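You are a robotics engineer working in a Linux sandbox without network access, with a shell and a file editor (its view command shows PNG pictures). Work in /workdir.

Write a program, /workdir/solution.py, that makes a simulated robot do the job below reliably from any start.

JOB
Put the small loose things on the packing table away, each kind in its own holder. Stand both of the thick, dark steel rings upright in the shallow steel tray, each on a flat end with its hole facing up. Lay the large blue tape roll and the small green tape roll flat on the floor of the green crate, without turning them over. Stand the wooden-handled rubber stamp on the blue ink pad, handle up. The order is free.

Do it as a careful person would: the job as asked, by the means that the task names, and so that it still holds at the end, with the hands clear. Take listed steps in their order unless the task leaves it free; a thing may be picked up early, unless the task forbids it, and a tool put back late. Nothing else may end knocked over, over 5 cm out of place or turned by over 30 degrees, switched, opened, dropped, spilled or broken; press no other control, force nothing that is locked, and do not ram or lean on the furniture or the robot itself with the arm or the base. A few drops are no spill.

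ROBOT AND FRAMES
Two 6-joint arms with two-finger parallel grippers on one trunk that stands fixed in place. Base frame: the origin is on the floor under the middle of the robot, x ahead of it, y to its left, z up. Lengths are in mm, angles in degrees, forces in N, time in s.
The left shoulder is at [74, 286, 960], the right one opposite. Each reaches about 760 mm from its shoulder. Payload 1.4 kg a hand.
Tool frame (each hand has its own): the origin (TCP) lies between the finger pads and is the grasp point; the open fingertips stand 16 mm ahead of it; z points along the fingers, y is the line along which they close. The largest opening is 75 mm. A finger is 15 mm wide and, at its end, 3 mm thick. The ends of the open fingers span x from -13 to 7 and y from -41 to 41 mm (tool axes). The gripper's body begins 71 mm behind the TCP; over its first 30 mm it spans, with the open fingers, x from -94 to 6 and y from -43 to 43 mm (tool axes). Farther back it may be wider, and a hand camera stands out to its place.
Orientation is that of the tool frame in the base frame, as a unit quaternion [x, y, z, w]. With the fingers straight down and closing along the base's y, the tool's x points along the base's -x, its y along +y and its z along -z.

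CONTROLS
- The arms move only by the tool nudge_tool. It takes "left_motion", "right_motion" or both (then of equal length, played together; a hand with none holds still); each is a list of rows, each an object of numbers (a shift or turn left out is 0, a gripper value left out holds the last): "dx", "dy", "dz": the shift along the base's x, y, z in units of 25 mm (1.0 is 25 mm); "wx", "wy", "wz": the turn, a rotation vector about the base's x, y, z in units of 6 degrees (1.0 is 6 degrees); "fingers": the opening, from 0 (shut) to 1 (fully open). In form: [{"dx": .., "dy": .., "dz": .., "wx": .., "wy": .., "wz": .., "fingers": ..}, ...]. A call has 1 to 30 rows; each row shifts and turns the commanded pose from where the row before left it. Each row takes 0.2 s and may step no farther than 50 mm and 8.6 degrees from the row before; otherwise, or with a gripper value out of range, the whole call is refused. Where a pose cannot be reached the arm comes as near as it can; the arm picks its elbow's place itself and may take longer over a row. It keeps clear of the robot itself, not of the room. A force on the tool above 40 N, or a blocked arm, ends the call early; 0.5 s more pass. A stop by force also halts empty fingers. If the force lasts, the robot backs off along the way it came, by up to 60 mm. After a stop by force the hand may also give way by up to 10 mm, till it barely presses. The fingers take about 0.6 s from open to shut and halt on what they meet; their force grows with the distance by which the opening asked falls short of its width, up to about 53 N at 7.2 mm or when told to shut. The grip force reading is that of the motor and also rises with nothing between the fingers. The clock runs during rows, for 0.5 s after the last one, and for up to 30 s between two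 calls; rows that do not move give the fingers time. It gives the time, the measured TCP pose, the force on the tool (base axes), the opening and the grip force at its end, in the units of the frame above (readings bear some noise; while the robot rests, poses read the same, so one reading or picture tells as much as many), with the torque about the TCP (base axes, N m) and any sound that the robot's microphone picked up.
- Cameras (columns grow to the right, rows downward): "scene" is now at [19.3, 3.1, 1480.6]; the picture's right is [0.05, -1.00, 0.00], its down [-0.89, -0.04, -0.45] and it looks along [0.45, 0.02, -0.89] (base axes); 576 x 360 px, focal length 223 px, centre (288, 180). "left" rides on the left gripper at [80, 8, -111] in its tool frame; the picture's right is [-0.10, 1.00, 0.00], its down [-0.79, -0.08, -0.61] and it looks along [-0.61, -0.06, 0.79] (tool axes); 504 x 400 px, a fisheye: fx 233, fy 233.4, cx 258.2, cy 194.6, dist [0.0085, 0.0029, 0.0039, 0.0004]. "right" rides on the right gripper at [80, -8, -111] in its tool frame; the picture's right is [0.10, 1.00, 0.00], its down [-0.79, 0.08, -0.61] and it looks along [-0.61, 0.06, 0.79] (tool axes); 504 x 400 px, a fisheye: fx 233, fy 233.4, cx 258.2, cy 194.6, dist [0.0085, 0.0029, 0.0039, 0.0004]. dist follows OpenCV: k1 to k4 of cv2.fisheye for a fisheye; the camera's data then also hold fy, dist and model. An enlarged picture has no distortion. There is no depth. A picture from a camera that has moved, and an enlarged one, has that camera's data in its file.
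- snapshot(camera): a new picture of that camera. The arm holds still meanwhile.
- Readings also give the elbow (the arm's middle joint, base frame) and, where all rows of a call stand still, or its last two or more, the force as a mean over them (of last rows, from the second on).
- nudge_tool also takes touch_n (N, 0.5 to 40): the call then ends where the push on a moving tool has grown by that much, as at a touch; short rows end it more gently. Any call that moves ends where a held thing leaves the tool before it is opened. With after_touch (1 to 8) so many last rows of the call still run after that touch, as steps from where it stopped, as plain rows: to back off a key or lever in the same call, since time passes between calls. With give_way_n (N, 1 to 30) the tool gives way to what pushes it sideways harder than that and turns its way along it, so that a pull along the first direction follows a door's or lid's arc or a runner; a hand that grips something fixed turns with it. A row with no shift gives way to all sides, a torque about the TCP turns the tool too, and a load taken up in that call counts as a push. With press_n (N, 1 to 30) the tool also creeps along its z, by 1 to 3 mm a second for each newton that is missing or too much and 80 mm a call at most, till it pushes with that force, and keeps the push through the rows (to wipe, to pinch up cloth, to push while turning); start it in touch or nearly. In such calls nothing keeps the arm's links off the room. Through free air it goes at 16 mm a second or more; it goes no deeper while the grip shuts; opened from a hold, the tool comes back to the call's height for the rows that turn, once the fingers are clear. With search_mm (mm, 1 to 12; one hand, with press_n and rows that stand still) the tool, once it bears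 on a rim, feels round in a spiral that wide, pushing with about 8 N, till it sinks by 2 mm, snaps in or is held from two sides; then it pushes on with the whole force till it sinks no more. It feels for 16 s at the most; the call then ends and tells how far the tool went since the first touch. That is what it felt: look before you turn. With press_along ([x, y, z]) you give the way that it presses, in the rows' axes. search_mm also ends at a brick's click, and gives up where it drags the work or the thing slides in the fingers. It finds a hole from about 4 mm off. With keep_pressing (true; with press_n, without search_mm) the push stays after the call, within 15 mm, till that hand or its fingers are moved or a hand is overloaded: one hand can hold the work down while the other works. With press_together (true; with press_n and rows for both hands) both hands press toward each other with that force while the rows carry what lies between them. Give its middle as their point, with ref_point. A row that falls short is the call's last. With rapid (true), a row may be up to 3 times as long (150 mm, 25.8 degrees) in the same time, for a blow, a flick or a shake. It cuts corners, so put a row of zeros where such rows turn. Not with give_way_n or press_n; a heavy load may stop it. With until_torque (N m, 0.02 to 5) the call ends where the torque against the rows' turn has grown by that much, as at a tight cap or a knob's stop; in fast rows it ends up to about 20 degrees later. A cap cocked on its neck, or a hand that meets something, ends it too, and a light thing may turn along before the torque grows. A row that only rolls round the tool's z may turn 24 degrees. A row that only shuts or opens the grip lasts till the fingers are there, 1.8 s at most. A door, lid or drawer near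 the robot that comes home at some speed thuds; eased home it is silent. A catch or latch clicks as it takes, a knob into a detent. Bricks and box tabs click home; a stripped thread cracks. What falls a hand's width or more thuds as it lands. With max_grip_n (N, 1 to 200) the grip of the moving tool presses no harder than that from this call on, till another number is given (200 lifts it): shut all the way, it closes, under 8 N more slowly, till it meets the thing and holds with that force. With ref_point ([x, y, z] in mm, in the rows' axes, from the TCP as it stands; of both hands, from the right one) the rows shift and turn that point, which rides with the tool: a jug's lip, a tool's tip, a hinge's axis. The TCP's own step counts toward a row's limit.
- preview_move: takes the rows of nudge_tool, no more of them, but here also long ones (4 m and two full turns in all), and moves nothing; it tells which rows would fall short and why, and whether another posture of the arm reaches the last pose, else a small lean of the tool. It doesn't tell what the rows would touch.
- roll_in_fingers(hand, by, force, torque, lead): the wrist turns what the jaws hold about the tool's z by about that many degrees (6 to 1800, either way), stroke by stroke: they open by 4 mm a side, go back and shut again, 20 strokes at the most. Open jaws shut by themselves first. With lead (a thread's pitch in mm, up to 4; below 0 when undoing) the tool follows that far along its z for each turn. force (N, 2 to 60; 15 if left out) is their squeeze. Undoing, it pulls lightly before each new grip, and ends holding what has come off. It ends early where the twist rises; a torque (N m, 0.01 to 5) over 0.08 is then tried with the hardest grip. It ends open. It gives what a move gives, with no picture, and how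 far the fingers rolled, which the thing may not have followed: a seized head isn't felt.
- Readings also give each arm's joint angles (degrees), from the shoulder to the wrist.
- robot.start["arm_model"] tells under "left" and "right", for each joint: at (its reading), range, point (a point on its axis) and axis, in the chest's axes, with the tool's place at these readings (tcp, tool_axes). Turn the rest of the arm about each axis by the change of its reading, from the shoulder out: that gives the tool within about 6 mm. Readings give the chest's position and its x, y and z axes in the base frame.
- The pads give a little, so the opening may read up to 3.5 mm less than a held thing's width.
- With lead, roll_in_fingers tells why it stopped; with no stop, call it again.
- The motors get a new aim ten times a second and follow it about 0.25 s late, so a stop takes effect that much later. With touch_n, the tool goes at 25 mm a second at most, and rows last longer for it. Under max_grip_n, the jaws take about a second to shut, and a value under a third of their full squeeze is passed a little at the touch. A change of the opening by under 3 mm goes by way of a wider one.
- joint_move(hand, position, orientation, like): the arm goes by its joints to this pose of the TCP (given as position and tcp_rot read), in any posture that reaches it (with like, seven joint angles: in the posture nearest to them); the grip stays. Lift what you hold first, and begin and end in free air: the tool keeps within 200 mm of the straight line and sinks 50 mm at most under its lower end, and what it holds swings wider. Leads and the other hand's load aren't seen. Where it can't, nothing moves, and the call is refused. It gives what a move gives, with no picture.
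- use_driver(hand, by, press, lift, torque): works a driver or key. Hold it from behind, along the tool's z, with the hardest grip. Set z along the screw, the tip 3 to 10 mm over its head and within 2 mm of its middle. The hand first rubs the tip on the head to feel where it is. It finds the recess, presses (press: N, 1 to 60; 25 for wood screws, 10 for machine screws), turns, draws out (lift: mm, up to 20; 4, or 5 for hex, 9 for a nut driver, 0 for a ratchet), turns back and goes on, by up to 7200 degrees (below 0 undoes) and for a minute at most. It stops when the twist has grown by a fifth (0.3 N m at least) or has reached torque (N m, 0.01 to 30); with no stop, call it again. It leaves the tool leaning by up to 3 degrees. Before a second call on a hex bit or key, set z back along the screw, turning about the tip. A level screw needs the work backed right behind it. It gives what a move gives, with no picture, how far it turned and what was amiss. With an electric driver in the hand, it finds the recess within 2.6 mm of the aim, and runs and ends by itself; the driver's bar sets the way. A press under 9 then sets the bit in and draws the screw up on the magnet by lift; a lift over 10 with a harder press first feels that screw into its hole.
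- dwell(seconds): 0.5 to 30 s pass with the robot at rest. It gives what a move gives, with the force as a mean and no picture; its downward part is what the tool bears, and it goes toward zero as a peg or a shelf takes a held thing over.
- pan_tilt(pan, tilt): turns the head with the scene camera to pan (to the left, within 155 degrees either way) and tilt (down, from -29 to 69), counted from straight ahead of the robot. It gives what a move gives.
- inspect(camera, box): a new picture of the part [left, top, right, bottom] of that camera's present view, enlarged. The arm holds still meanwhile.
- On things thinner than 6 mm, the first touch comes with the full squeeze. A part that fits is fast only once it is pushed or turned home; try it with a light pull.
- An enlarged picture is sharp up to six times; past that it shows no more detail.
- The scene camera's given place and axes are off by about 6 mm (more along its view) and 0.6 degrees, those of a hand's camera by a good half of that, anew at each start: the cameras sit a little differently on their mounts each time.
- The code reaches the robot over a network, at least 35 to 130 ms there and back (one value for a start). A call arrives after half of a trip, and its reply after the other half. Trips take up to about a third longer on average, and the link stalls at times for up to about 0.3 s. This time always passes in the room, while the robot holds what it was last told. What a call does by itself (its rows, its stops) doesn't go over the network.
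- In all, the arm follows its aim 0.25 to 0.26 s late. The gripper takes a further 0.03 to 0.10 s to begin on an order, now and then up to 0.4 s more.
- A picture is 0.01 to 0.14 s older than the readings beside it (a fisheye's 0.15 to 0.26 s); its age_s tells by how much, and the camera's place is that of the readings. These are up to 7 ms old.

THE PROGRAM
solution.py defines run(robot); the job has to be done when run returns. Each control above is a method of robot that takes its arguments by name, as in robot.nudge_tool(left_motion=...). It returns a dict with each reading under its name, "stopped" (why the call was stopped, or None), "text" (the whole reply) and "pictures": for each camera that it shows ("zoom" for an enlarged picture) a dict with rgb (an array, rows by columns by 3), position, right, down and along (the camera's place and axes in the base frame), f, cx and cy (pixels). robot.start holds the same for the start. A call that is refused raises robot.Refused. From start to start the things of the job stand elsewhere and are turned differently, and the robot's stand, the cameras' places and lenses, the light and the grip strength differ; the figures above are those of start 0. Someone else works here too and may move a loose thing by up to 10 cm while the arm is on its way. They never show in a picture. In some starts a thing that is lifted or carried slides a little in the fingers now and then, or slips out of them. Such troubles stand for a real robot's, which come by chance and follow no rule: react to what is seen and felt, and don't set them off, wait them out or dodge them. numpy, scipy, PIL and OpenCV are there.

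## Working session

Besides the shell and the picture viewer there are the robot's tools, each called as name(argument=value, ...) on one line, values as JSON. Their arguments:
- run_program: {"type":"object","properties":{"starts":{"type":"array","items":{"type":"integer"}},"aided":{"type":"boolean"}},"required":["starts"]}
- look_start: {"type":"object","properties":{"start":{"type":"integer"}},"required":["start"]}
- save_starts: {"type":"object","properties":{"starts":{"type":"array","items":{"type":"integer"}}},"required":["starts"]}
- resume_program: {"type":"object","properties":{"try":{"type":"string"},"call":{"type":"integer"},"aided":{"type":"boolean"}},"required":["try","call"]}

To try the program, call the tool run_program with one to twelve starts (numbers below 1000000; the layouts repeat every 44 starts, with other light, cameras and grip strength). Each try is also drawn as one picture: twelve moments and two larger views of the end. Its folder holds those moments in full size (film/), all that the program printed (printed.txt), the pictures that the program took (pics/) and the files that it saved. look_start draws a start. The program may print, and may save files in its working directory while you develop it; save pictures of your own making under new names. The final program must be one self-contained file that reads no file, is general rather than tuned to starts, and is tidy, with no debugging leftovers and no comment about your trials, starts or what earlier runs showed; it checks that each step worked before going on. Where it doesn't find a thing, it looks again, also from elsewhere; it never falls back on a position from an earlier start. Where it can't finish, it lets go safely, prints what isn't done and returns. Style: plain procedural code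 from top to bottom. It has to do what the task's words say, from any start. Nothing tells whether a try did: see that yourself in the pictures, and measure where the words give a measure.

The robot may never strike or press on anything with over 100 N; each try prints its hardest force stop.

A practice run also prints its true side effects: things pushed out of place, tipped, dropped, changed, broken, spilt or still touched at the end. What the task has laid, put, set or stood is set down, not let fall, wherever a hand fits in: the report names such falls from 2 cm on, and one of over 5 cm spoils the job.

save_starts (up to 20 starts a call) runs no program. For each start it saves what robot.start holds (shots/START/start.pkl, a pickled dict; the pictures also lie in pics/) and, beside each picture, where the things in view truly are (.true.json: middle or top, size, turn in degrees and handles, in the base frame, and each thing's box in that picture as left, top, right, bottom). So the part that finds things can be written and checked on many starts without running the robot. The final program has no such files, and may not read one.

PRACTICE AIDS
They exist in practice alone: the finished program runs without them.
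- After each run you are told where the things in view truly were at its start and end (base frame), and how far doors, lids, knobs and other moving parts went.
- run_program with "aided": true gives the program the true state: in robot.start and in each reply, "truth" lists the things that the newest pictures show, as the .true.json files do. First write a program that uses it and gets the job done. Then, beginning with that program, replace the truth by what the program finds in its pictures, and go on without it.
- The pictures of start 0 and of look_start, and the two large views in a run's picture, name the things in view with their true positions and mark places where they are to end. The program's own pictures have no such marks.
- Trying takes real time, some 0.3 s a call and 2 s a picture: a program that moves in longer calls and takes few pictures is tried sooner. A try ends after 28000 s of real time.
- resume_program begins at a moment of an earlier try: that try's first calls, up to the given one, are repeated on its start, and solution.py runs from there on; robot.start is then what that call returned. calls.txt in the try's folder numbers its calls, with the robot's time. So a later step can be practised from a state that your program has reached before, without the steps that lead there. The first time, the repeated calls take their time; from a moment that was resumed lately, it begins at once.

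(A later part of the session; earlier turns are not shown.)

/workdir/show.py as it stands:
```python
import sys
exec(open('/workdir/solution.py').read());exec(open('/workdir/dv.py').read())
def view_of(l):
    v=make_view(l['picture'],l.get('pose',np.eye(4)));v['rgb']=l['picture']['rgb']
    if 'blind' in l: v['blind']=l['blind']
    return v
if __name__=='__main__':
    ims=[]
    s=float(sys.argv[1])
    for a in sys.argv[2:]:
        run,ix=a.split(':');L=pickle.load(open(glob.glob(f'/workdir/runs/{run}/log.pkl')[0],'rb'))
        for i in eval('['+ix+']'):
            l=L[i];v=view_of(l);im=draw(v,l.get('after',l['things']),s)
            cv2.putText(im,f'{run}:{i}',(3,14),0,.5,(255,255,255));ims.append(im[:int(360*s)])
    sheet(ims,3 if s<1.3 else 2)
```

```bash
cd /workdir && cat src/c_arm.py src/d_plan.py
```

```text
# ---------------------------------------------------------------- the arms

LOWER = np.array([-148, -88, 14, -88, 2, -118])
UPPER = np.array([173, 118, 155, 88, 178, 118])
FRICTION = np.array([0.2, 0.55, 0.35, 0.4, 0.35, 0.3])
UPPER_ARM, FOREARM, ELBOW_KINK = 264, np.hypot(245, 60), np.arctan2(60, 245)
FINGERS_DOWN = np.diag([-1.0, 1, -1, 1])
WIDE_OPEN = 75


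def new_arm(name, side):
    """An arm's errors are six joint offsets, a shift of its base and its camera's seat."""
    mount = shift(80.4, 7.9 * side, -110.5)
    mount[:3, :3] = Rotation.from_matrix(np.transpose(
        [[-0.0975 * side, 0.995, 0], [-0.787, -0.077 * side, -0.612],
         [-0.609, -0.06 * side, 0.791]])).as_matrix()
    return {'name': name, 'side': side, 'base': np.array([60, 300 * side, 960]), 'mount': mount,
            'errors': np.zeros(15), 'doubt': spread(*[2.5] * 6, 8, 8, 6, 3, 3, 3, 0.3, 0.3, 0.3),
            'sag': np.zeros(6), 'held': None, 'hold': None, 'shut': False, 'parked': False}


def forward(arm, joints):
    side, q = arm['side'], np.moveaxis(joints, -1, 0)
    return (shift(*arm['base']) @ turn('z', -side * q[0]) @ shift(20) @ turn('y', q[1])
            @ shift(z=UPPER_ARM) @ turn('y', q[2] - 90) @ shift(245, 0, 60) @ turn('y', q[3] - 90)
            @ shift(z=-74) @ turn('x', side * (q[4] - 90)) @ turn('z', side * q[5])
            @ shift(-44, 0, -166.3) @ FINGERS_DOWN)


def hand_pose(arm, errors=None):
    errors = arm['errors'] if errors is None else errors
    return shift(*errors[6:9]) @ forward(arm, arm['joints'] + errors[:6])


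def camera_seat(arm, errors):
    return arm['mount'] @ twist(errors[9:])


def solve(arm, poses):
    """Joint readings that put the hand at the poses, with the spare reach and joint range."""
    side, axes = arm['side'], poses[..., :3, :3]
    wrist = poses[..., :3, 3] - axes @ [44, 0, 166.3] - arm['base'] - arm['errors'][6:9]
    swing = np.arctan2(wrist[..., 1], wrist[..., 0])
    cos, sin = np.cos(swing)[..., None], np.sin(swing)[..., None]
    x, y, z = np.moveaxis(axes * [-1, 1, -1], -2, 0)
    x, y = cos * x + sin * y, cos * y - sin * x
    pitch = np.arctan2(x[..., 2], z[..., 2])
    out = np.hypot(wrist[..., 0], wrist[..., 1]) + 74 * np.sin(pitch) - 20
    up = wrist[..., 2] + 74 * np.cos(pitch)
    length = np.hypot(out, up)
    bend = np.arccos(np.clip((length ** 2 - UPPER_ARM ** 2 - FOREARM ** 2)
                             / (2 * UPPER_ARM * FOREARM), -1, 1))
    shoulder = np.arctan2(out, up) - np.arctan2(FOREARM * np.sin(bend),
                                                UPPER_ARM + FOREARM * np.cos(bend))
    elbow = bend + ELBOW_KINK
    joints = np.degrees(np.stack(
        [-side * swing, shoulder, elbow, pitch - shoulder - elbow + np.pi,
         np.pi / 2 - side * np.arcsin(np.clip(y[..., 2], -1, 1)),
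         side * np.arctan2(y[..., 0], y[..., 1])], -1)) - arm['errors'][:6]
    return joints, UPPER_ARM + FOREARM - length, np.minimum(joints - LOWER, UPPER - joints).min(-1)


def take_readings(cell, reply):
    for arm in cell['arms']:
        arm['joints'] = np.delete(np.array(reply[arm['name'] + '_joint angles'], float), 2)
        arm['opening'] = reply[arm['name'] + '_opening']
        if arm['held'] is not None:
            arm['held']['pose'] = hand_pose(arm) @ arm['hold']
        arm['force'] = np.array(reply[arm['name'] + '_contact_force'])  #DBG
    cell['t'] = reply['t']  #DBG


def renew_aim(cell, arm):
    """Command the arm to stay where it is, so that the aim kept here is the robot's own."""
    arm['aim'] = np.clip(arm['joints'] - arm['sag'], LOWER + [1, 1, 8, 1, 1, 1], UPPER - 1)
    pose = forward(arm, arm['aim'])
    try:
        take_readings(cell, cell['robot'].joint_move(
            hand=arm['name'], position=pose[:3, 3].tolist(), like=np.insert(arm['aim'], 2, 0).tolist(),
            orientation=Rotation.from_matrix(pose[:3, :3]).as_quat().tolist()))
    except cell['robot'].Refused:
        log(cell, 'REFUSED renew')  #DBG
        arm['aim'] = arm['joints']


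def send(cell, arm, rows):
    """Play the rows; a stop, or the loss of what is held, is a setback."""
    for first in range(0, len(rows), 30):
        reply = cell['robot'].nudge_tool(**{arm['name'] + '_motion': rows[first:first + 30]})
        take_readings(cell, reply)
        odd = [l for l in reply['text'].splitlines() if not l.startswith(('t:', 'left_', 'right_', 'chest', 'head', 'left joints', 'right joints', 'stops so'))]  #DBG
        if odd: log(cell, 'TEXT', len(rows[first:first + 30]), odd, arm['joints'], arm['aim'])  #DBG
        if reply['stopped']:
            arm['aim'] = arm['joints']
            log(cell, 'STOP', reply['stopped'], arm['opening'], hand_pose(arm)[:3, 3])  #DBG
            raise Setback(reply['stopped'])
        if 'out of reach' in reply['text']:
            renew_aim(cell, arm)
            return


def follow(cell, arm, path, pace, free=True):
    """Move through the joint readings, aiming a little past each to overcome friction."""
    rows, previous, way = [], arm['joints'], np.zeros(6)
    arm['parked'] = False
    for joints in path:
        way = np.clip((joints - previous) / 0.15, -1, 1)
        aim = np.clip(joints + FRICTION * way - arm['sag'], LOWER + 0.3, UPPER - 0.3)
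        fine = forward(arm, np.linspace(arm['aim'], aim, 9))
        steps = np.array([untwist(step) for step in between(fine[:-1], fine[1:])])
        count = int(8 * max(np.linalg.norm(steps[:, :3], axis=1).max() / pace,
                            np.linalg.norm(steps[:, 3:], axis=1).max() / (pace / 4.5))) + 1
        poses = forward(arm, np.linspace(arm['aim'], aim, count + 1))
        for before, after in zip(poses, poses[1:]):
            row = np.r_[(after - before)[:3, 3] / 25, untwist(after @ np.linalg.inv(before))[3:] / 6]
            rows.append(dict(zip(('dx', 'dy', 'dz', 'wx', 'wy', 'wz'), row.tolist())))
        previous, arm['aim'] = joints, aim
    start = arm['joints']  #DBG
    send(cell, arm, rows + [{}] * 3)
    cell['moves'].append(dict(t=cell['t'], arm=arm['name'], start=start, goal=previous, way=way, aim=arm['aim'], sag=arm['sag'], got=arm['joints'], free=free, held=arm['held'] and arm['held']['kind'], force=arm['force']))  #DBG
    if distance(forward(arm, arm['joints']), forward(arm, previous)) > 55:
        raise Setback('the %s arm fell short of its goal' % arm['name'])
    if free:
        arm['sag'] = np.clip(arm['sag'] + 0.5 * abs(way) * (arm['joints'] - previous), -1.2, 2.5)


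def settle(cell, arm, pose, tolerance):
    """Make small moves till the hand is within the tolerance of the pose."""
    for _ in range(4):
        error = untwist(between(hand_pose(arm), pose))
        if np.linalg.norm(error[:3]) < tolerance and np.linalg.norm(error[3:]) < 1.5:
            return
        follow(cell, arm, [solve(arm, pose)[0]], 12)
    log(cell, 'unsettled', untwist(between(hand_pose(arm), pose)))  #DBG
    if distance(hand_pose(arm), pose) > 20:
        raise Setback('the %s hand does not get to its place' % arm['name'])


def set_fingers(cell, arm, opening):
    arm['shut'] = opening == 0
    send(cell, arm, [{'fingers': float(np.clip(opening / WIDE_OPEN, 0, 1))}, {}, {}])


def finger_points(opening, side):
    """Corners of one finger, level by level from the tip."""
    levels = ((14, -8, 3), (0, -18, 5), (-12, -26, 8), (-24, -34, 13), (-40, -50, 20),
              (-56, -94, 26), (-70, -94, 26))
    return np.array([[x, side * (opening / 2 + thickness), z] for z, back, thickness in levels
                     for x in np.linspace(back, 7, 2 + (z < -30) + 2 * (z < -50))])


def hand_balls(arm, opening):
    """The hand with its camera and wrist, as rows of x, y, z and radius in the tool frame."""
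    balls = [[*point, 0] for side in (1, -1) for point in finger_points(opening, side)]
    balls += [[*point, 0] for point in grid([-94, -69, -44, -19, 6], [-43, 43], [-72, -92])]
    balls += [[-44, 0, z, 32] for z in range(-105, -240, -22)] + [[-85, 0, -105, 16]]
    balls += [[x, 0, -128, 7] for x in range(-10, 80, 12)] + [[90, 9 * arm['side'], -124, 17]]
    return np.array(balls, float)


def load_balls(arm):
    """The held thing, in the same form."""
    if arm['held'] is None:
        return np.zeros((0, 4))
    half_length, half_width, radius, height = SHAPES[arm['held']['kind']]
    points = apply(arm['hold'], slab(half_length, half_width, radius, 0, min(height, 25)))
    return np.c_[points, np.zeros(len(points))]


# ---------------------------------------------------------------- looking

def picture_pose(picture):
    pose = shift(*picture['position'])
    pose[:3, :3] = Rotation.from_matrix(
        np.transpose([picture['right'], picture['down'], picture['along']])).as_matrix()
    return pose


def mask_hand(view, arm):
    """Blind the view where the hand itself or the rim of the lens shows."""
    blind, seat = view['blind'], camera_seat(arm, arm['errors'])
    half = arm['opening'] / 2
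    parts = [grid([9, -94], [-half - 27, half + 27], [-58, -200])]
    for side in (1, -1):
        outer = finger_points(arm['opening'], side)
        parts.append(np.vstack([outer, outer * [1, 0, 1] + [0, side * half, 2]]))
    for part in parts:
        pairs = np.linspace(part[:, None], part[None], 5).reshape(-1, 3)
        cv2.fillConvexPoly(blind, cv2.convexHull(pixels(view, localise(seat, pairs)).astype(np.int32)), 1)
    rows, columns = np.indices(blind.shape)
    blind[np.hypot(columns - view['centre'][0], rows - view['centre'][1]) > 1.08 * view['focal'][0]] = 1
    blind[int(0.85 * len(blind)):] = 1
    view['blind'] = cv2.dilate(blind, np.ones((9, 9), np.uint8))


def correct_errors(arm, camera_of, run_fit):
    """One Kalman step: carry the arm's doubt to its camera, fit, and carry the result back."""
    camera = camera_of(arm['errors'])
    slopes = np.transpose([untwist(between(camera, camera_of(arm['errors'] + 0.1 * change))) / 0.1
                           for change in np.eye(15)])
    expected = slopes @ arm['doubt'] @ slopes.T + spread(0.4, 0.4, 0.4, 0.1, 0.1, 0.1)
    change, remaining, things = run_fit(expected)
    gain = arm['doubt'] @ slopes.T @ np.linalg.inv(expected)
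    return (arm['errors'] + gain @ change,
            arm['doubt'] - gain @ (expected - remaining) @ gain.T, things)


def find_camera_seat(cell, arm):
    """Raise the open fingers against the wall, and see from them how the camera sits."""
    follow(cell, arm, [np.array([0, -5, 85, 30, 90, 0])], 35)
    set_fingers(cell, arm, WIDE_OPEN)
    picture = cell['robot'].snapshot(camera=arm['name'])['pictures'][arm['name']]
    view = make_view(picture, arm['mount'])
    fingers = [{'kind': 'fingers', 'pose': np.eye(4)}]
    errors, doubt, fitted = correct_errors(
        arm, lambda errors: camera_seat(arm, errors),
        lambda expected: fit(view, expected, fingers, [FIXED], start=rough_aim(view, fingers, [], 5)))
    log(cell, 'seat', arm['name'], errors[9:], fitted[0]['match'])  #DBG
    if fitted[0]['match'] > 0.6:
        arm['errors'], arm['doubt'] = errors, doubt


def others_than(cell, *things):
    return [other for other in cell['things'] if all(other is not thing for thing in things)]


def of_kind(cell, *kinds):
    return [thing for kind in kinds for thing in cell['things'] if thing['kind'] == kind]


def not_found(cell):
    return [kind for kind, count in COUNTS.items() for _ in range(count - len(of_kind(cell, kind)))]


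def contents(cell, holder):
    return [thing for thing in of_kind(cell, *HOLDERS)
            if holder['kind'] in FLOORS and floor_gap(holder, thing['pose'][:3, 3]) > 0
            and all(thing is not arm['held'] for arm in cell['arms'])]


def same_way_round(pose, other):
    """The pose of a crate or tray, turned by half a turn if that is nearer to the other."""
    return pose @ turn('z', 180 * round((heading(other) - heading(pose)) / 180))


def move_with_contents(cell, holder, pose):
    for thing in contents(cell, holder):
        thing['pose'] = same_way_round(pose, holder['pose']) @ between(holder['pose'], thing['pose'])
    holder['pose'] = pose


def is_missing(thing):
    """Whether a thing that should show well in the last picture did not."""
    return thing['share'] > 0.35 and thing['match'] < 0.25


def relocate(cell, view, thing, span):
    others = others_than(cell, thing)
    found = detect(view, thing['kind'], np.r_[thing['pose'][:2, 3], TABLE], (span, span), others)
    log(cell, 'relocate', thing['kind'], thing['pose'][:3, 3], round(thing['share'], 2), round(thing['match'], 2), found and (found['pose'][:3, 3], round(found['match'], 2)))  #DBG
    if found is not None:
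        move_with_contents(cell, thing, found['pose'])
        thing.update(found)
    return found is not None


def look(cell, arm, wanted=()):
    """Match a hand picture to the map, searching for any wanted thing that has moved."""
    picture = cell['robot'].snapshot(camera=arm['name'])['pictures'][arm['name']]
    moved = min(1, np.linalg.norm(arm['joints'] - arm.get('last_look', arm['joints'])) / 30) + 0.1
    arm['doubt'] = arm['doubt'] + moved * spread(*[0.3] * 6, 1.5, 1.5, 1.5, *[0] * 6)
    arm['last_look'] = arm['joints']

    def camera_of(errors):
        return hand_pose(arm, errors) @ camera_seat(arm, errors)

    def run_fit(expected):
        span = np.clip(3 * np.sqrt(np.diag(expected)[3:].max()), 2, 9)
        return fit(view, expected, things, [STANDING] * len(things), held,
                   rough_aim(view, things, held, span))

    before = hand_pose(arm)  #DBG
    record(cell, arm, picture)  #DBG
    view = make_view(picture, camera_of(arm['errors']))
    mask_hand(view, arm)
    things, held = others_than(cell, arm['held']), [arm['held']] if arm['held'] else []
    errors, doubt, fitted = correct_errors(arm, camera_of, run_fit)
    for thing, result in zip(things, fitted):
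        thing.update(share=result['share'], match=result['match'])
    fitted_view = dict(view, pose=camera_of(errors))
    if any([relocate(cell, fitted_view, thing, 120) for thing in wanted if is_missing(thing)]):
        errors, doubt, fitted = correct_errors(arm, camera_of, run_fit)
    if sum(result['share'] * (result['match'] > GOOD_MATCH) for result in fitted) > 0.3:
        arm['errors'], arm['doubt'] = errors, doubt
        for thing, result in zip(things, fitted):
            if result['match'] > GOOD_MATCH:
                thing.update(result, pose=rest_pose(thing['kind'], result['pose'], things))
    view['pose'] = camera_of(arm['errors'])
    if arm['held'] is not None:
        arm['held']['pose'] = hand_pose(arm) @ arm['hold']
    log(cell, 'look', len(cell['log']) - 1, arm['name'], hand_pose(arm)[:3, 3], 'corr', untwist(between(before, hand_pose(arm))), ' '.join(f"{t['kind'][:2]}{t['share']:.1f}/{t['match']:.1f}" for t in things if t['share'] > .1))  #DBG
    overlay(cell, view)  #DBG
    return view


def head_view(cell, tilt):
    """Two enlarged head pictures, joined into one view of the whole table."""
    robot = cell['robot']
< truncated lines 309-333 >
...3, 0.3, 0.3), cell['things'],
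                                [STANDING] * len(cell['things']))
        view['pose'] = view['pose'] @ twist(change)
        for thing, result in zip(cell['things'], fitted):
            thing.update(share=result['share'], match=result['match'])
        for holder in filter(is_missing, of_kind(cell, *FLOORS)):
            relocate(cell, view, holder, 120)
        cell['things'] = [thing for thing in cell['things'] if not is_missing(thing)]
    known = len(cell['things'])
    find_the_rest(cell, view, np.array([560, 0, TABLE]), (300, 520))
    if cell['things'] and not known:
        change, _, fitted = fit(view, spread(6, 6, 8, 0.6, 0.6, 0.6), cell['things'],
                                [ROUGHLY_PLACED] * len(cell['things']))
        cell['things'], cell['head_error'] = fitted, cell['head_error'] @ twist(change)
        view['pose'] = view['pose'] @ twist(change)  #DBG
    for thing in cell['things']:
        thing['pose'] = rest_pose(thing['kind'], thing['pose'], cell['things'])
    log(cell, 'survey', len(cell['log']) - 1, ' '.join(f"{t['kind'][:2]}{t['pose'][:2, 3]}{t['share']:.1f}/{t['match']:.1f}" for t in cell['things']))  #DBG
    overlay(cell, view)  #DBG


# ---------------------------------------------------------------- planning

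# The opening for taking each kind of thing, the width it then holds, and the opening to let go.
OPENINGS = {'bush': (75, 48, 64), 'blue': (48, 19, 34), 'green': (75, 62, 74),
            'stamp': (70, 31, 60), 'crate': (52, 18, 44)}
EASY = 14


def clearance(balls, poses, obstacles):
    """For each hand pose, the least gap between the balls and the obstacles, up to 40."""
    points = apply(poses, balls[:, :3])
    radii = np.broadcast_to(balls[:, 3], points.shape[:-1])
    bottoms = points[..., 2] - radii
    gaps = np.where(balls[:, 2] < -50, np.minimum(bottoms - TABLE, 40), 40)
    for thing in obstacles:
        half_length, _, _, height = SHAPES[thing['kind']]
        near = ((bottoms < thing['pose'][2, 3] + height + 40)
                & (distance(poses, thing['pose']) < half_length + 320)[..., None])
        gaps[near] = np.minimum(gaps[near], surface_gap(thing, points[near]) - radii[near])
    return gaps.min(-1)


def pose_costs(arm, poses, opening, obstacles, blind_cost=0):
    """How awkward each hand pose is; infinite where it is out of reach or would collide."""
    joints, reach, play = solve(arm, poses)
    fits = (reach > 4) & (play > 3)
    joints, reach, play, costs = joints[fits], reach[fits], play[fits], np.full(fits.shape, np.inf)
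    gap = clearance(hand_balls(arm, opening), poses[fits], obstacles)
    sight = apply(poses[fits], np.linspace(arm['mount'][:3, 3], [0, 0, 0], 12))
    from_base = np.linalg.norm(sight[:, 0, :2] - arm['base'][:2], axis=1)
    blocked = sum(surface_gap(thing, sight[:, :-2]).min(1) < 2
                  for thing in obstacles if thing['kind'] == 'crate')
    costs[fits] = (np.where((gap > 5) & (from_base > 110), np.maximum(0, 24 - gap) ** 2 / 24, np.inf)
                   + blind_cost * blocked
                   + np.maximum(0, 24 - reach) ** 2 / 50 + np.maximum(0, 12 - play) ** 2 / 15
                   + 0.01 * abs(joints[:, 5]) + 0.02 * abs(joints[:, 4] - 90))
    return costs


def tilted_hand(tilts, touch):
    """Hand poses, tilted towards +x, that bring the tool point touch to the origin."""
    return turn('y', -np.asarray(tilts)) @ FINGERS_DOWN @ shift(*-np.array(touch))


def grips_for(kind):
    """The ways to hold a thing, as hand poses in its frame, with a cost for each."""
    if kind == 'crate':
        along = [turn('z', side) @ shift(x, 94, 119) for side in (0, 180) for x in range(-105, 106, 21)]
        across = [turn('z', side) @ shift(x, 141, 119) for side in (90, 270) for x in range(-56, 57, 14)]
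        hands = turn('z', [0, 180])[:, None] @ tilted_hand(range(0, 51, 10), (-2, 0, 4))
        grips = (np.array(along + across)[:, None, None] @ hands).reshape(-1, 4, 4)
    elif kind == 'stamp':
        hands = np.concatenate([tilted_hand(range(10, 61, 5), (-3, 0, -2)),
                                tilted_hand((62, 65, 68), (-1, 0, 6))])
        grips = (shift(z=KNOB_HEIGHT) @ turn('z', range(0, 180, 15))[:, None] @ hands).reshape(-1, 4, 4)
    else:
        tilts = np.arange(-15, 51, 5)
        heights = 4 + 8 * np.cos(np.radians(tilts)) + 6 * abs(np.sin(np.radians(tilts)))
        grips = shift(z=heights) @ tilted_hand(tilts, (-2, 0, 8))
        if kind == 'blue':
            grips = np.concatenate([shift(y=47) @ grips, shift(y=-47) @ grips])
    return grips, 0.04 * abs(np.degrees(np.arccos(-grips[:, 2, 2])) - 15)


def symmetries(kind):
    return turn('z', range(0, 360, 10) if kind in RINGS else (0, 180))


def grip_costs(arm, kind, poses, grips, taking, obstacles):
    """Cost and best turn of each grip (rows) on a thing at each of the poses (columns)."""
    turns = symmetries(kind)
    opening, blind_cost = (OPENINGS[kind][0], 20) if taking else (OPENINGS[kind][2], 1)
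    costs = np.array([pose_costs(arm, poses[:, None] @ turns @ grip, opening, obstacles, blind_cost)
                      for grip in grips])
    return costs.min(-1), turns[costs.argmin(-1)]


def room_for(kind, poses, obstacles):
    """The level gap between a thing at each of the poses and the nearest obstacle."""
    points = apply(poses, slab(*SHAPES[kind][:3], 0))
    gaps = [footprint_gap(other['kind'], localise(other['pose'], points)).min(-1) for other in obstacles]
    return np.min(gaps + [np.full(len(poses), 99.0)], 0)


def holder_places(kind, holder, obstacles):
    """Free places for a thing on its holder's floor, in the holder's frame, with their costs."""
    middle, half_length, half_width, height = FLOORS[holder['kind']]
    if kind == 'stamp':
        x, y, angles = grid((0, -12, 12), (0, -9, 9), (0, -8, 8)).T
        places = shift(x, y + middle, height) @ turn('z', angles)
        gaps = floor_gap(holder, apply(holder['pose'] @ places, slab(*SHAPES[kind][:3], 0))).min(1)
        return places[gaps > 4], (15 - gaps[gaps > 4]) ** 2 / 12
    x, y = np.array([half_length, half_width]) - SHAPES[kind][0] - 9
    spots = grid(np.linspace(-x, x, 9), np.linspace(-y, y, 5 if y > 22 else 3))
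    places = shift(*spots.T, height)
    poses = holder['pose'] @ places
    gaps = np.minimum(floor_gap(holder, poses[:, :3, 3]) - SHAPES[kind][0],
                      room_for(kind, poses, [other for other in obstacles if other is not holder]))
    return places[gaps > 8], np.maximum(0, 20 - gaps[gaps > 8]) ** 2 / 40


def set_down_costs(cell, kind, poses, obstacles):
    """The cost of setting a thing down, by arm, grip and pose."""
    grips, extra = grips_for(kind)
    return np.array([grip_costs(arm, kind, poses, grips, False, obstacles)[0]
                     for arm in cell['arms']]) + extra[:, None]


def pick_up_costs(cell, kind, poses, obstacles, useful):
    """The cost of picking a thing up, by arm, grip and pose; only useful grips are tried."""
    grips = grips_for(kind)[0]
    costs = np.full(useful.shape + (len(poses),), np.inf)
    for index, arm in enumerate(cell['arms']):
        if useful[index].any():
            costs[index, useful[index]] = grip_costs(arm, kind, poses, grips[useful[index]],
                                                     True, obstacles)[0]
    return costs


def holder_goal(cell, kind, holder, obstacles, later=()):
    """Where a thing may go in its holder, leaving room for those that come later."""
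    places, costs = holder_places(kind, holder, obstacles)
    for other in later:
        theirs, their_costs = holder_places(other['kind'], holder, obstacles)
        if len(theirs) and len(places):
            their_costs = their_costs + set_down_costs(
                cell, other['kind'], holder['pose'] @ theirs, obstacles).min((0, 1))
            gaps = distance(places[:, None], theirs) - SHAPES[kind][0] - SHAPES[other['kind']][0]
            crowding = np.where(gaps > 14, np.maximum(0, 34 - gaps) ** 2 / 80, np.inf)
            costs = costs + np.minimum((their_costs + crowding).min(1), 60)
    return {'holder': holder, 'places': places, 'costs': costs}


def goal_poses(goal):
    return goal['places'] if goal['holder'] is None else goal['holder']['pose'] @ goal['places']


def goal_costs(cell, kind, goal, obstacles):
    """The least cost of reaching the goal, by arm and grip."""
    if not len(goal['places']):
        return np.full((2, len(grips_for(kind)[0])), np.inf)
    return (set_down_costs(cell, kind, goal_poses(goal), obstacles) + goal['costs']).min(-1)


def on_table(cell, points, margin):
    """Whether points lie over the part of the table on which things were first seen."""
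    inside = [cv2.pointPolygonTest(cell['table'], (float(x), float(y)), True)
              for x, y, _ in points.reshape(-1, 3)]
    return np.reshape(inside, points.shape[:-1]) > margin


def table_goal(cell, thing, obstacles, onward=None):
    """Free places on the table; with onward costs, those from which the thing can go on."""
    kind = thing['kind']
    places = shift(*grid(np.arange(240, 700, 30), np.arange(-480, 481, 30)).T, TABLE)
    if kind == 'stamp':
        places = (places[::2, None] @ turn('z', (0, 60, 120))).reshape(-1, 4, 4)
    room = room_for(kind, places, obstacles)
    free = (room > 20) & on_table(cell, places[:, :3, 3], min(SHAPES[kind][0], 35) - 12)
    places, costs = places[free], np.maximum(0, 45 - room[free]) / 8
    costs = costs + distance(places, thing['pose']) / 100
    if onward is not None and len(places):
        costs += (pick_up_costs(cell, kind, places, obstacles, np.isfinite(onward))
                  + onward[..., None]).min((0, 1))
    best = np.argsort(costs)[:min(40, np.isfinite(costs).sum())]
    return {'holder': None, 'places': places[best], 'costs': costs[best]}


def choose_grip(cell, thing, onward, obstacles):
    """The cheapest arm and grip, given what each costs further on."""
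    kind = thing['kind']
    costs = onward + pick_up_costs(cell, kind, thing['pose'][None], obstacles, np.isfinite(onward))[..., 0]
    side, index = np.unravel_index(costs.argmin(), costs.shape)
    arm, grip = cell['arms'][side], grips_for(kind)[0][index]
    turned = grip_costs(arm, kind, thing['pose'][None], [grip], True, obstacles)[1][0, 0]
    return costs.min(), arm, turned @ grip


def crate_way(start, end):
    """The crate's poses on a straight slide."""
    change = untwist(between(start, end))
    count = int(np.linalg.norm(change[:3]) / 20) + 2
    return np.array([start @ twist(share * change) for share in np.linspace(0, 1, count)])


def choose_crate_grip(cell, way, obstacles):
    """The cheapest arm and grip on the crate's rim for sliding it along a way."""
    grips, extra = grips_for('crate')
    costs = np.array([np.max([pose_costs(arm, pose @ grips, OPENINGS['crate'][0],
                                         obstacles + [{'kind': 'crate', 'pose': pose}])
                              for pose in way[[0, len(way) // 2, -1]]], 0) for arm in cell['arms']])
    pull = unit(localise(way[0], way[-1][:3, 3]))
    costs += extra + abs(np.cross(grips[:, :3, 3], pull)[:, 2]) / 30
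    side, index = np.unravel_index(costs.argmin(), costs.shape)
    return costs.min(), cell['arms'][side], grips[index]


def packing_cost(cell, tapes, crate, obstacles):
    goal = holder_goal(cell, tapes[0]['kind'], crate, obstacles + [crate], tapes[1:])
    return goal_costs(cell, tapes[0]['kind'], goal, obstacles + [crate]).min() / len(tapes)


def choose_station(cell, tapes, crate):
    """Where the crate should stand, so that a hand can lay the tapes on its floor."""
    inside = contents(cell, crate)
    obstacles = others_than(cell, crate, *tapes, *inside)
    best, best_cost = crate['pose'], packing_cost(cell, tapes, crate, obstacles + inside)
    log(cell, 'station in place', best_cost)  #DBG
    towards = [np.arctan2(*(arm['base'] - crate['pose'][:3, 3])[1::-1]) for arm in cell['arms']]
    for length in range(30, 271, 30):
        slide_cost = 3 + length / 60
        if best_cost < max(slide_cost + 4, 9):
            break
        for angle in np.unique(np.round(np.add.outer(towards, (-0.45, 0, 0.45)) % (2 * np.pi), 2)):
            move = shift(length * np.cos(angle), length * np.sin(angle))
            way = crate_way(crate['pose'], move @ crate['pose'])
            if (any(room_for(other['kind'], other['pose'][None], [dict(crate, pose=pose)]) < min(
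                    12, room_for(other['kind'], other['pose'][None], [crate]) - 1)
                    for other in obstacles for pose in way)
                    or not on_table(cell, apply(way[-1], slab(142, 95, 14, 0)), -45).all()):
                continue
            moved = [dict(thing, pose=move @ thing['pose']) for thing in inside]
            cost = slide_cost + packing_cost(cell, tapes, dict(crate, pose=way[-1]), obstacles + moved)
            if cost < best_cost:
                cost += max(0, choose_crate_grip(cell, way, obstacles)[0] - 6)
            if cost < best_cost:
                best, best_cost = way[-1], cost
    log(cell, 'station', (best - crate['pose'])[:2, 3], best_cost)  #DBG
    return best


def raised(arm, pose, heights):
    """Joint readings above a pose, with the hand tilted outward where the reach needs it."""
    _, reach, play = solve(arm, pose)
    sideways = unit(np.cross(pose[:3, 3] - arm['base'], [0, 0, 1]))
    tilts = spin(np.multiply.outer(np.arange(0, 60, 1.5), sideways))
    poses = (shift(*pose[:3, 3]) @ shift(z=np.asarray(heights, float)))[:, None] @ tilts
    joints, reaches, plays = solve(arm, poses @ shift(*-pose[:3, 3]) @ pose)
    shortfall = np.maximum(0, np.clip(reach, 1, 6) - reaches) + np.maximum(0, np.clip(play, 1, 3) - plays)
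    return joints[np.arange(len(joints)), (shortfall > 0.01).choose([0, 1 + shortfall]).argmin(1)]


def steps_between(start, end):
    return np.linspace(start, end, int(abs(end - start) / 20) + 2)


def route(cell, arm, pose, height):
    """A path up, across at the lowest safe level, and down to the height above the pose."""
    here = hand_pose(arm)
    balls = np.vstack([hand_balls(arm, max(arm['opening'], 40)), load_balls(arm)])
    obstacles = others_than(cell, arm['held'])
    for level in np.arange(TABLE + 80, TABLE + 400, 20):
        up = raised(arm, here, steps_between(0, max(0, level - here[2, 3])))[1:]
        down = raised(arm, pose, steps_between(max(height, level - pose[2, 3]), height))
        across = shift(*arm['errors'][6:9]) @ forward(arm, np.linspace(up[-1], down[0], 40) + arm['errors'][:6])
        lowest = (apply(across, balls[:, :3])[..., 2] - balls[:, 3])[:, balls[:, 2] > -50].min()
        if clearance(balls, across, obstacles).min() > 24 and lowest > TABLE + (100 if not_found(cell) else 42):
            break
    path = [arm['joints']]
    for joints in np.vstack([up, down]):
        if abs(joints - path[-1]).max() > 0.2:
            path.append(joints)
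    return path[1:]
```

```bash
cd /workdir && cat src/e_job.py
```

```text
# ---------------------------------------------------------------- picking and placing

# How far fingers that point straight ahead would push a thing on as they press it down.
SLANT_PUSH = 6


def park(cell, arm):
    """Take the arm to its own side, out of the head's view and the other arm's way."""
    if not arm['parked']:
        pose = shift(180, 600 * arm['side'], 1000) @ turn('z', 68 * arm['side'])
        follow(cell, arm, route(cell, arm, pose @ tilted_hand(10, (0, 0, 0)), 0), 35)
        arm['parked'] = True


def travel(cell, arm, pose, height):
    for other in cell['arms']:
        if other is not arm:
            park(cell, other)
    follow(cell, arm, route(cell, arm, pose, height), 25 if arm['held'] else 32)


def rise(cell, arm, height):
    follow(cell, arm, raised(arm, hand_pose(arm), steps_between(0, height)[1:]), 14)


def descend(cell, arm, pose, height, free=True):
    """Line up over the pose at the present height, and go straight down to the given one."""
    heights = steps_between(hand_pose(arm)[2, 3] - pose[2, 3], height)
    follow(cell, arm, raised(arm, pose, heights), 12 if height > 0 else 7, free)


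def hover_pose(arm, pose, height):
    joints = raised(arm, pose, [height])[0]
    return shift(*arm['errors'][6:9]) @ forward(arm, joints + arm['errors'][:6])


def forget(cell, thing, reason):
    """Take a thing off the map, so that it is searched for again."""
    cell['things'] = others_than(cell, thing)
    return Setback('the %s %s' % (NAMES[thing['kind']], reason))


def check_in_place(cell, arm, thing):
    """Look at a thing; it is a setback if it is not where the plan has it."""
    planned = thing['pose']
    look(cell, arm, [thing])
    if is_missing(thing):
        raise forget(cell, thing, 'is not to be seen')
    if distance(planned, thing['pose']) > 18:
        raise Setback('the %s has been moved' % NAMES[thing['kind']])


def grasp(cell, arm, thing, grip):
    """Close the fingers on a thing, looking again on the way down."""
    opening, width, _ = OPENINGS[thing['kind']]
    log(cell, 'GRASP', thing['kind'], arm['name'], (thing['pose'] @ grip)[:3, 3], solve(arm, thing['pose'] @ grip))  #DBG
    if abs(arm['opening'] - opening) > 3:
        set_fingers(cell, arm, opening)
    travel(cell, arm, thing['pose'] @ grip, 85)
    check_in_place(cell, arm, thing)
    low = {'bush': 36, 'blue': 32, 'green': 26}.get(thing['kind'], 42)
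    descend(cell, arm, thing['pose'] @ grip, low)
    check_in_place(cell, arm, thing)
    settle(cell, arm, hover_pose(arm, thing['pose'] @ grip, low), 1.8)
    descend(cell, arm, thing['pose'] @ grip, 0, free=False)
    log(cell, 'down', untwist(between(thing['pose'] @ grip, hand_pose(arm))), arm['force'])  #DBG
    check_in_place(cell, arm, thing)
    error = (hand_pose(arm) - thing['pose'] @ grip)[:3, 3]
    log(cell, 'error', error)  #DBG
    if error[2] > 9 or np.linalg.norm(error) > 15:
        raise Setback('the fingers did not get round the %s' % NAMES[thing['kind']])
    settle(cell, arm, thing['pose'] @ grip, 3)
    set_fingers(cell, arm, 0)
    log(cell, 'width', arm['opening'])  #DBG
    if not width - 7 < arm['opening'] < width + 6:
        raise Setback('the fingers did not close on the %s' % NAMES[thing['kind']])


def pick_up(cell, arm, thing, grip):
    grasp(cell, arm, thing, grip)
    hold = between(hand_pose(arm), thing['pose'])
    hold[1, 3] = np.linalg.inv(grip)[1, 3]
    arm['held'], arm['hold'] = thing, hold
    rise(cell, arm, 50)


def has_slipped(arm):
    return arm['opening'] < OPENINGS[arm['held']['kind']][1] - 10


def fit_held(view, arm, others):
    """Fit the held thing, which can sink in the fingers and swing about them."""
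    held, pivot = arm['held'], np.linalg.inv(arm['hold'])[:3, 3]
    levers = np.eye(6)
    levers[:3, 3:] = np.radians(np.cross(pivot, np.eye(3))).T
    doubt = levers @ spread(1.5, 1.5, 6, 8, 8, 4) @ levers.T
    best, = fit(view, FIXED, [held], [doubt], others)[2]
    for sink, angle in grid((10, 20, 0), (0, -20, 20)) if best['match'] < 0.5 else []:
        thing = dict(held, pose=shift(z=-sink) @ hand_pose(arm) @ turn('y', angle) @ arm['hold'])
        for _ in range(2):
            thing, = fit(view, FIXED, [thing], [doubt], others)[2]
        if thing['match'] > max(0.8, best['match'] + 0.05) and thing['share'] > 0.3:
            best = thing
    return best


def check_hold(cell, arm, wanted):
    """Look at the held thing and at what lies below, and note how it sits in the fingers."""
    thing = arm['held']
    view = look(cell, arm, wanted)
    if has_slipped(arm):
        raise Setback('the %s has slipped out' % NAMES[thing['kind']])
    fitted = fit_held(view, arm, others_than(cell, thing))
    log(cell, 'hold', arm['opening'], round(fitted['share'], 2), round(fitted['match'], 2), untwist(between(thing['pose'], fitted['pose'])), 'lean', round(lean(fitted['pose']), 1), [(round(t['share'], 2), round(t['match'], 2)) for t in wanted])  #DBG
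    if fitted['match'] > 0.6 and fitted['share'] > 0.3:
        thing['pose'] = fitted['pose']
        arm['hold'] = between(hand_pose(arm), fitted['pose'])


def choose_place(cell, arm, goal):
    """The best of the goal's places for the held thing as it sits in the fingers."""
    thing = arm['held']
    costs, turns = grip_costs(arm, thing['kind'], goal_poses(goal), [np.linalg.inv(arm['hold'])],
                              False, others_than(cell, thing))
    costs = costs[0] + goal['costs']
    if np.isinf(costs).all():
        raise Setback('no way to set the %s down there' % NAMES[thing['kind']])
    log(cell, 'place', goal['places'][costs.argmin()][:3, 3], costs.min(), goal['costs'][costs.argmin()])  #DBG
    return dict(goal, places=goal['places'][costs.argmin()] @ turns[0, costs.argmin()])


def release_pose(cell, arm, place, grip):
    """The hand pose that brings the held thing to the place, after any slide in the fingers."""
    thing, planned, level = arm['held'], place @ grip, place @ np.linalg.inv(arm['hold'])
    cost = pose_costs(arm, level[None], OPENINGS[thing['kind']][2], others_than(cell, thing))[0]
    if lean(planned @ arm['hold']) > 5 and np.isfinite(cost):
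        log(cell, 'levelled', lean(planned @ arm['hold']), cost)  #DBG
        return level
    return shift(*(place - planned @ arm['hold'])[:3, 3]) @ planned


def set_down(cell, arm, goal):
    """Carry the held thing to the goal, press it lightly onto the floor there, and let go."""
    thing, holder = arm['held'], goal['holder']
    wanted = [holder] if holder else []
    high, low = (150, 30) if holder and holder['kind'] == 'crate' else (60, 25)
    for _ in range(3):
        place, grip = choose_place(cell, arm, goal), np.linalg.inv(arm['hold'])
        planned = goal_poses(place)
        travel(cell, arm, planned @ grip, high)
        check_hold(cell, arm, wanted)
        if holder and is_missing(holder):
            raise Setback('the %s is not to be seen' % NAMES[holder['kind']])
        if distance(planned, goal_poses(place)) < 18:
            break
    target = release_pose(cell, arm, goal_poses(place), grip)
    settle(cell, arm, hover_pose(arm, target, high), 3)
    descend(cell, arm, target, low)
    check_hold(cell, arm, wanted)
    target = release_pose(cell, arm, goal_poses(place), grip)
    target = shift(*-SLANT_PUSH * target[:2, 2]) @ target
    settle(cell, arm, hover_pose(arm, target, low), 2.5)
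    descend(cell, arm, target, -5, free=False)
    log(cell, 'pressed', (hand_pose(arm) - target)[:3, 3], arm['force'], solve(arm, target))  #DBG
    if hand_pose(arm)[2, 3] > target[2, 3] + 12:
        raise Setback('the %s did not get down' % NAMES[thing['kind']])
    let_go(cell, arm)
    rise(cell, arm, 70)
    view = look(cell, arm, [thing])
    log(cell, 'set', thing['kind'], between(goal_poses(place), thing['pose'])[:3, 3], thing['share'], thing['match'])  #DBG
    f, = fit(view, FIXED, [thing], [FREE], others_than(cell, thing))[2]; log(cell, 'flat', lean(f['pose']), (f['pose'] - thing['pose'])[2, 3], f['match'])  #DBG
    if is_missing(thing):
        raise forget(cell, thing, 'did not stay where it was set down')


def let_go(cell, arm):
    thing, arm['held'], arm['sag'] = arm['held'], None, np.zeros(6)
    thing['pose'] = rest_pose(thing['kind'], thing['pose'], cell['things'])
    set_fingers(cell, arm, OPENINGS[thing['kind']][2])


def carry(cell, thing, goal, onward):
    cost, arm, grip = choose_grip(cell, thing, onward, others_than(cell, thing))
    log(cell, 'CARRY', thing['kind'], goal['holder'] and goal['holder']['kind'], cost)  #DBG
    if np.isinf(cost):
        raise Setback('no way to move the %s' % NAMES[thing['kind']])
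    pick_up(cell, arm, thing, grip)
    set_down(cell, arm, goal)


def stage(cell, thing, onward, obstacles):
    """Move a thing to a place on the table from which it can go on to its holder."""
    thing['staged'] = thing.get('staged', 0) + 1
    goal = table_goal(cell, thing, obstacles, onward)
    carry(cell, thing, goal, goal_costs(cell, thing['kind'], goal, others_than(cell, thing)))


def put_away(cell, thing, holder, later):
    obstacles = others_than(cell, thing)
    goal = holder_goal(cell, thing['kind'], holder, obstacles, later)
    onward = goal_costs(cell, thing['kind'], goal, obstacles)
    if np.isinf(onward.min()):
        raise Setback('no place for the %s is in reach' % NAMES[thing['kind']])
    bearable = onward.min() + EASY + 10 * thing.get('staged', 0)
    if choose_grip(cell, thing, onward, obstacles)[0] > bearable:
        stage(cell, thing, onward, obstacles)
    else:
        carry(cell, thing, goal, onward)


def slide_crate(cell, crate, end):
    """Take the crate by its rim and slide it over the table."""
    cost, arm, grip = choose_crate_grip(cell, crate_way(crate['pose'], end),
                                        others_than(cell, crate, *contents(cell, crate)))
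    log(cell, 'SLIDE', crate['pose'][:2, 3], heading(crate['pose']), end[:2, 3], cost, grip[:3, 3])  #DBG
    if np.isinf(cost):
        raise Setback('no way to slide the crate')
    grasp(cell, arm, crate, grip)
    cell.setdefault('home', crate['pose'])
    grip = between(crate['pose'], hand_pose(arm))
    try:
        follow(cell, arm, solve(arm, crate_way(crate['pose'], end)[1:] @ grip)[0], 10, free=False)
    finally:
        move_with_contents(cell, crate, rest_pose('crate', hand_pose(arm) @ np.linalg.inv(grip), []))
    log(cell, 'slid', arm['opening'], untwist(between(end @ grip, hand_pose(arm))), arm['force'])  #DBG
    set_fingers(cell, arm, OPENINGS['crate'][2])
    rise(cell, arm, 85)
    look(cell, arm, [crate])
    log(cell, 'crate', untwist(between(end, crate['pose'])))  #DBG


# ---------------------------------------------------------------- taking stock

def empty_hand(cell, arm):
    """Set down what is still held, on a free spot if that works, and lift the hand clear."""
    thing = arm['held']
    if thing is not None and has_slipped(arm):
        arm['held'], arm['sag'], cell['things'] = None, np.zeros(6), others_than(cell, thing)
    renew_aim(cell, arm)
    if arm['held'] is not None:
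        thing['troubles'] = thing.get('troubles', 0) + 1
        if thing['troubles'] % 3:
            set_down(cell, arm, table_goal(cell, thing, others_than(cell, thing)))
        else:
            drop = (rest_pose(thing['kind'], thing['pose'], cell['things']) - thing['pose'])[2, 3]
            descend(cell, arm, shift(z=drop) @ hand_pose(arm), -5, free=False)
            let_go(cell, arm)
    if arm['shut']:
        set_fingers(cell, arm, arm['opening'] + 25)
    if hand_pose(arm)[2, 3] < TABLE + 170:
        rise(cell, arm, 60)


def search_by_hand(cell):
    """Look down into the crate and over the table with the hand cameras."""
    spots = [crate['pose'][:3, 3] for crate in of_kind(cell, 'crate')]
    for spot in spots + list(grid((420, 700), (330, 0, -330), [TABLE])):
        if not_found(cell):
            arm = cell['arms'][int(spot[1] < 0)]
            x, y, _ = spot - arm['base']
            far = np.clip(np.hypot(x, y) - 80, 280, 560)
            pose = (shift(*arm['base'][:2], TABLE + 220) @ turn('z', np.degrees(np.arctan2(y, x)))
                    @ shift(far) @ tilted_hand(max(0, far - 400) / 4.5, (0, 0, 0)))
            travel(cell, arm, pose, 0)
            find_the_rest(cell, look(cell, arm), spot, (200, 200))


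def take_stock(cell):
    """Free the hands and bring the map up to date, looking further for what is not found."""
    for arm in cell['arms']:
        if not arm['parked']:
            empty_hand(cell, arm)
            park(cell, arm)
    for tilt in (55, 49, 63):
        if tilt == 55 or not_found(cell):
            survey(cell, tilt)
    if cell['searches'] > 0 and not_found(cell):
        cell['searches'] -= 1
        search_by_hand(cell)
    cell['station'], cell['upset'] = None, False


# ---------------------------------------------------------------- the job

def is_put_away(cell, thing):
    kind = thing['kind']
    points = apply(thing['pose'], slab(*SHAPES[kind][:3], 0))
    return any(floor_gap(holder, points).min() > -4 for holder in of_kind(cell, HOLDERS[kind]))


def still_out(cell, *kinds):
    return [thing for thing in of_kind(cell, *kinds) if not is_put_away(cell, thing)]


def astray_crates(cell):
    """The crate, if it has been slid and is not back where it stood."""
    return [crate for crate in of_kind(cell, 'crate') if 'home' in cell
            and (abs(untwist(between(same_way_round(cell['home'], crate['pose']), crate['pose'])))
                 > [18, 18, 99, 99, 99, 10]).any()]


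def unfinished(cell):
    return (['%s not found' % NAMES[kind] for kind in not_found(cell)]
            + ['%s not put away' % NAMES[thing['kind']] for thing in still_out(cell, *HOLDERS)]
            + ['crate not back in its place' for _ in astray_crates(cell)])


def get_ready(cell):
    for arm in sorted(cell['arms'], key=lambda arm: arm['joints'][0]):
        renew_aim(cell, arm)
        find_camera_seat(cell, arm)
        park(cell, arm)


def bring_crate_near(cell, tapes, crate):
    """Clear the crate's way or slide it within reach; False when it stands well already."""
    if cell['station'] is None:
        cell['station'] = choose_station(cell, tapes, crate)
    if distance(crate['pose'], cell['station']) < 15:
        return False
    way = [dict(crate, pose=pose) for pose in crate_way(crate['pose'], cell['station'])]
    for index, tape in enumerate(tapes):
        obstacles, later = others_than(cell, crate, tape) + way[-1:], tapes[:index] + tapes[index + 1:]
        goal = holder_goal(cell, tape['kind'], way[-1], obstacles, later)
        onward = goal_costs(cell, tape['kind'], goal, obstacles)
        awkward = choose_grip(cell, tape, onward, obstacles)[0] > onward.min() + EASY
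        if room_for(tape['kind'], tape['pose'][None], way) < 12 or (awkward and 'staged' not in tape):
            stage(cell, tape, onward, obstacles + way[:-1:3])
            return True
    end, cell['station'] = cell['station'], None
    slide_crate(cell, crate, end)
    return True


def fill_holder(cell, kind):
    """Do the next step towards filling a holder; False when none is left."""
    things = still_out(cell, *[other for other in HOLDERS if HOLDERS[other] == kind])
    if not things or not of_kind(cell, kind):
        return False
    holder, = of_kind(cell, kind)
    if kind != 'crate' or not bring_crate_near(cell, things, holder):
        put_away(cell, things[0], holder, things[1:])
    return True


def return_crate(cell):
    for crate in astray_crates(cell):
        slide_crate(cell, crate, same_way_round(cell['home'], crate['pose']))
    return bool(astray_crates(cell))


def persist(cell, step, *arguments):
    """Repeat a step while there is more of it to do, taking stock after each setback."""
    setbacks = 0
    for _ in range(14):
        try:
            if cell['upset'] and step is not take_stock:
                take_stock(cell)
            if not step(cell, *arguments):
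                return
        except (Setback, cell['robot'].Refused) as setback:
            log(cell, 'SETBACK', setback); print('Setback:', setback)  #DBG
            cell['upset'], cell['trouble'], setbacks = True, setback, setbacks + 1
            if setbacks == 5:
                return


def run(robot):
    cell = {'robot': robot, 'arms': [new_arm('left', 1), new_arm('right', -1)], 'things': [],
            'head_error': np.eye(4), 'station': None, 'searches': 3, 'upset': False, 'trouble': None}
    cell['log'], cell['moves'] = [], []  #DBG
    try: job(cell)  #DBG
    finally: pickle.dump(cell['log'], open('log.pkl', 'wb')); pickle.dump(cell['moves'], open('moves.pkl', 'wb'))  #DBG
def job(cell):  #DBG
    robot = cell['robot']  #DBG
    take_readings(cell, robot.start)
    persist(cell, get_ready)
    persist(cell, take_stock)
    outlines = [apply(thing['pose'], slab(*SHAPES[thing['kind']][:3], 0)) for thing in cell['things']]
    for _ in range(3):
        if outlines and unfinished(cell):
            cell['table'] = cv2.convexHull(np.vstack(outlines)[:, :2].astype(np.float32))
            for holder in ('pad', 'tray', 'crate'):
                persist(cell, fill_holder, holder)
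            persist(cell, return_crate)
            persist(cell, take_stock)
    if unfinished(cell):
        print('Not done: %s. Last trouble: %s.' % (', '.join(unfinished(cell)), cell['trouble']))
    else:
        print('Everything is put away.')
def log(cell, *words):  #DBG
    open('trace.txt', 'a').write(' '.join(str(round(w, 2) if isinstance(w, float) else w) for w in (cell.get('t', 0), *words)) + '\n')  #DBG
def record(cell, arm, picture):  #DBG
    import copy  #DBG
    cell['log'].append(copy.deepcopy(dict(arm=arm, picture=picture, things=cell['things'], head_error=cell['head_error'])))  #DBG
def overlay(cell, view):  #DBG
    import copy  #DBG
    cell['log'][-1].update(copy.deepcopy(dict(after=cell['things'], pose=view['pose'], blind=view['blind'])))  #DBG
```

```bash
cd /workdir && sed -n 300,340p src/c_arm.py; cat build.py; cat chk.py; cat t9.py; ls runs | tail -5; ls runs/019* | head -30
```

```text
        arm['held']['pose'] = hand_pose(arm) @ arm['hold']
    log(cell, 'look', len(cell['log']) - 1, arm['name'], hand_pose(arm)[:3, 3], 'corr', untwist(between(before, hand_pose(arm))), ' '.join(f"{t['kind'][:2]}{t['share']:.1f}/{t['match']:.1f}" for t in things if t['share'] > .1))  #DBG
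    overlay(cell, view)  #DBG
    return view


def head_view(cell, tilt):
    """Two enlarged head pictures, joined into one view of the whole table."""
    robot = cell['robot']
    take_readings(cell, robot.pan_tilt(pan=0, tilt=tilt))
    lens = robot.start['pictures']['scene']
    focal, x, y = lens['f'], lens['cx'], lens['cy']
    left, right = (robot.inspect(camera='scene', box=[x + focal * edge, y - 0.42 * focal,
                                                      x + focal * (edge + 1.344), y + 0.42 * focal]
                                 )['pictures']['zoom'] for edge in (-0.87, -0.474))
    height, width, _ = left['rgb'].shape
    offset = np.array([[1, 0, left['cx'] - right['cx']], [0, 1, left['cy'] - right['cy']]])
    rgb = cv2.warpAffine(right['rgb'], offset, (int(width + offset[0, 2]), height), flags=cv2.INTER_CUBIC)
    rgb[:, :width - 4] = left['rgb'][:, :width - 4]
    record(cell, None, dict(left, rgb=rgb))  #DBG
    return make_view(dict(left, rgb=rgb), picture_pose(left) @ cell['head_error'])


def find_the_rest(cell, view, middle, span):
    for kind in not_found(cell):
        found = detect(view, kind, middle, span, cell['things'])
        cell['things'] += [found] if found else []


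def survey(cell, tilt):
    """Map the table from the head; things hidden from it stay on the map."""
    view = head_view(cell, tilt)
    if cell['things']:
        change, _, fitted = fit(view, spread(3, 3, 3, 0.3, 0.3, 0.3), cell['things'],
                                [STANDING] * len(cell['things']))
        view['pose'] = view['pose'] @ twist(change)
        for thing, result in zip(cell['things'], fitted):
            thing.update(share=result['share'], match=result['match'])
        for holder in filter(is_missing, of_kind(cell, *FLOORS)):
            relocate(cell, view, holder, 120)
        cell['things'] = [thing for thing in cell['things'] if not is_missing(thing)]
import glob,sys,re
s=''.join(open(f).read() for f in sorted(glob.glob('/workdir/src/?_*.py')))
if 'final' in sys.argv: s=''.join(l for l in s.splitlines(True) if '#DBG' not in l).rstrip()+'\n'
open('/workdir/solution.py','w').write(s);print(len(s.splitlines()),'lines')
import sys,glob,re
for f in sorted(sum([glob.glob(f'/workdir/runs/{a}*/trace.txt') for a in sys.argv[1:]],[])):
    L=[l.strip()[:170] for l in open(f) if re.search('SETBACK|TEXT|REFUSED|relocate|levelled',l)]
    if L: print(f.split('/')[-2]);print('\n'.join('   '+l for l in L[:12]))
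import sys
exec(open('/workdir/show.py').read().split("if __name__")[0])
for f in sorted(glob.glob(f'/workdir/runs/{sys.argv[1]}/log.pkl')):
    L=pickle.load(open(f,'rb'))
    for i,l in enumerate(L):
        arm=l['arm']
        if not arm or not arm['held'] or 'pose' not in l: continue
        v=view_of(l);held=[t for t in l['after'] if t['kind']==arm['held']['kind']]
        held=min(held,key=lambda t:distance(t['pose'],arm['held']['pose']))
        arm['held']=held;H=held['pose']@np.linalg.inv(arm['hold'])
        hand_pose=lambda a,e=None:H
        oth=[t for t in l['after'] if t is not held]
        a,=fit(v,FIXED,[held],[FREE],oth)[2]
        t0=time.time();b=fit_held(v,arm,oth)
        ch=untwist(between(held['pose'],b['pose']))
        if b['share']<.3 or (abs(ch).max()<4 and b['match']>.45): continue
        print(f.split('/')[-2],i,held['kind'],round(a['match'],2),round(b['match'],2),round(b['share'],2),untwist(between(held['pose'],b['pose'])),'lean',round(lean(b['pose']),1),round(time.time()-t0,1))
019_start36
019_start37
019_start38
019_start39
019_start92
runs/019_start102:
calls.txt
film
film.png
log.pkl
moves.pkl
pics
printed.txt
solution.py
trace.txt

runs/019_start108:
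calls.txt
film
film.png
log.pkl
moves.pkl
pics
printed.txt
solution.py
trace.txt

runs/019_start117:
calls.txt
film
film.png
log.pkl
moves.pkl
pics
printed.txt
```

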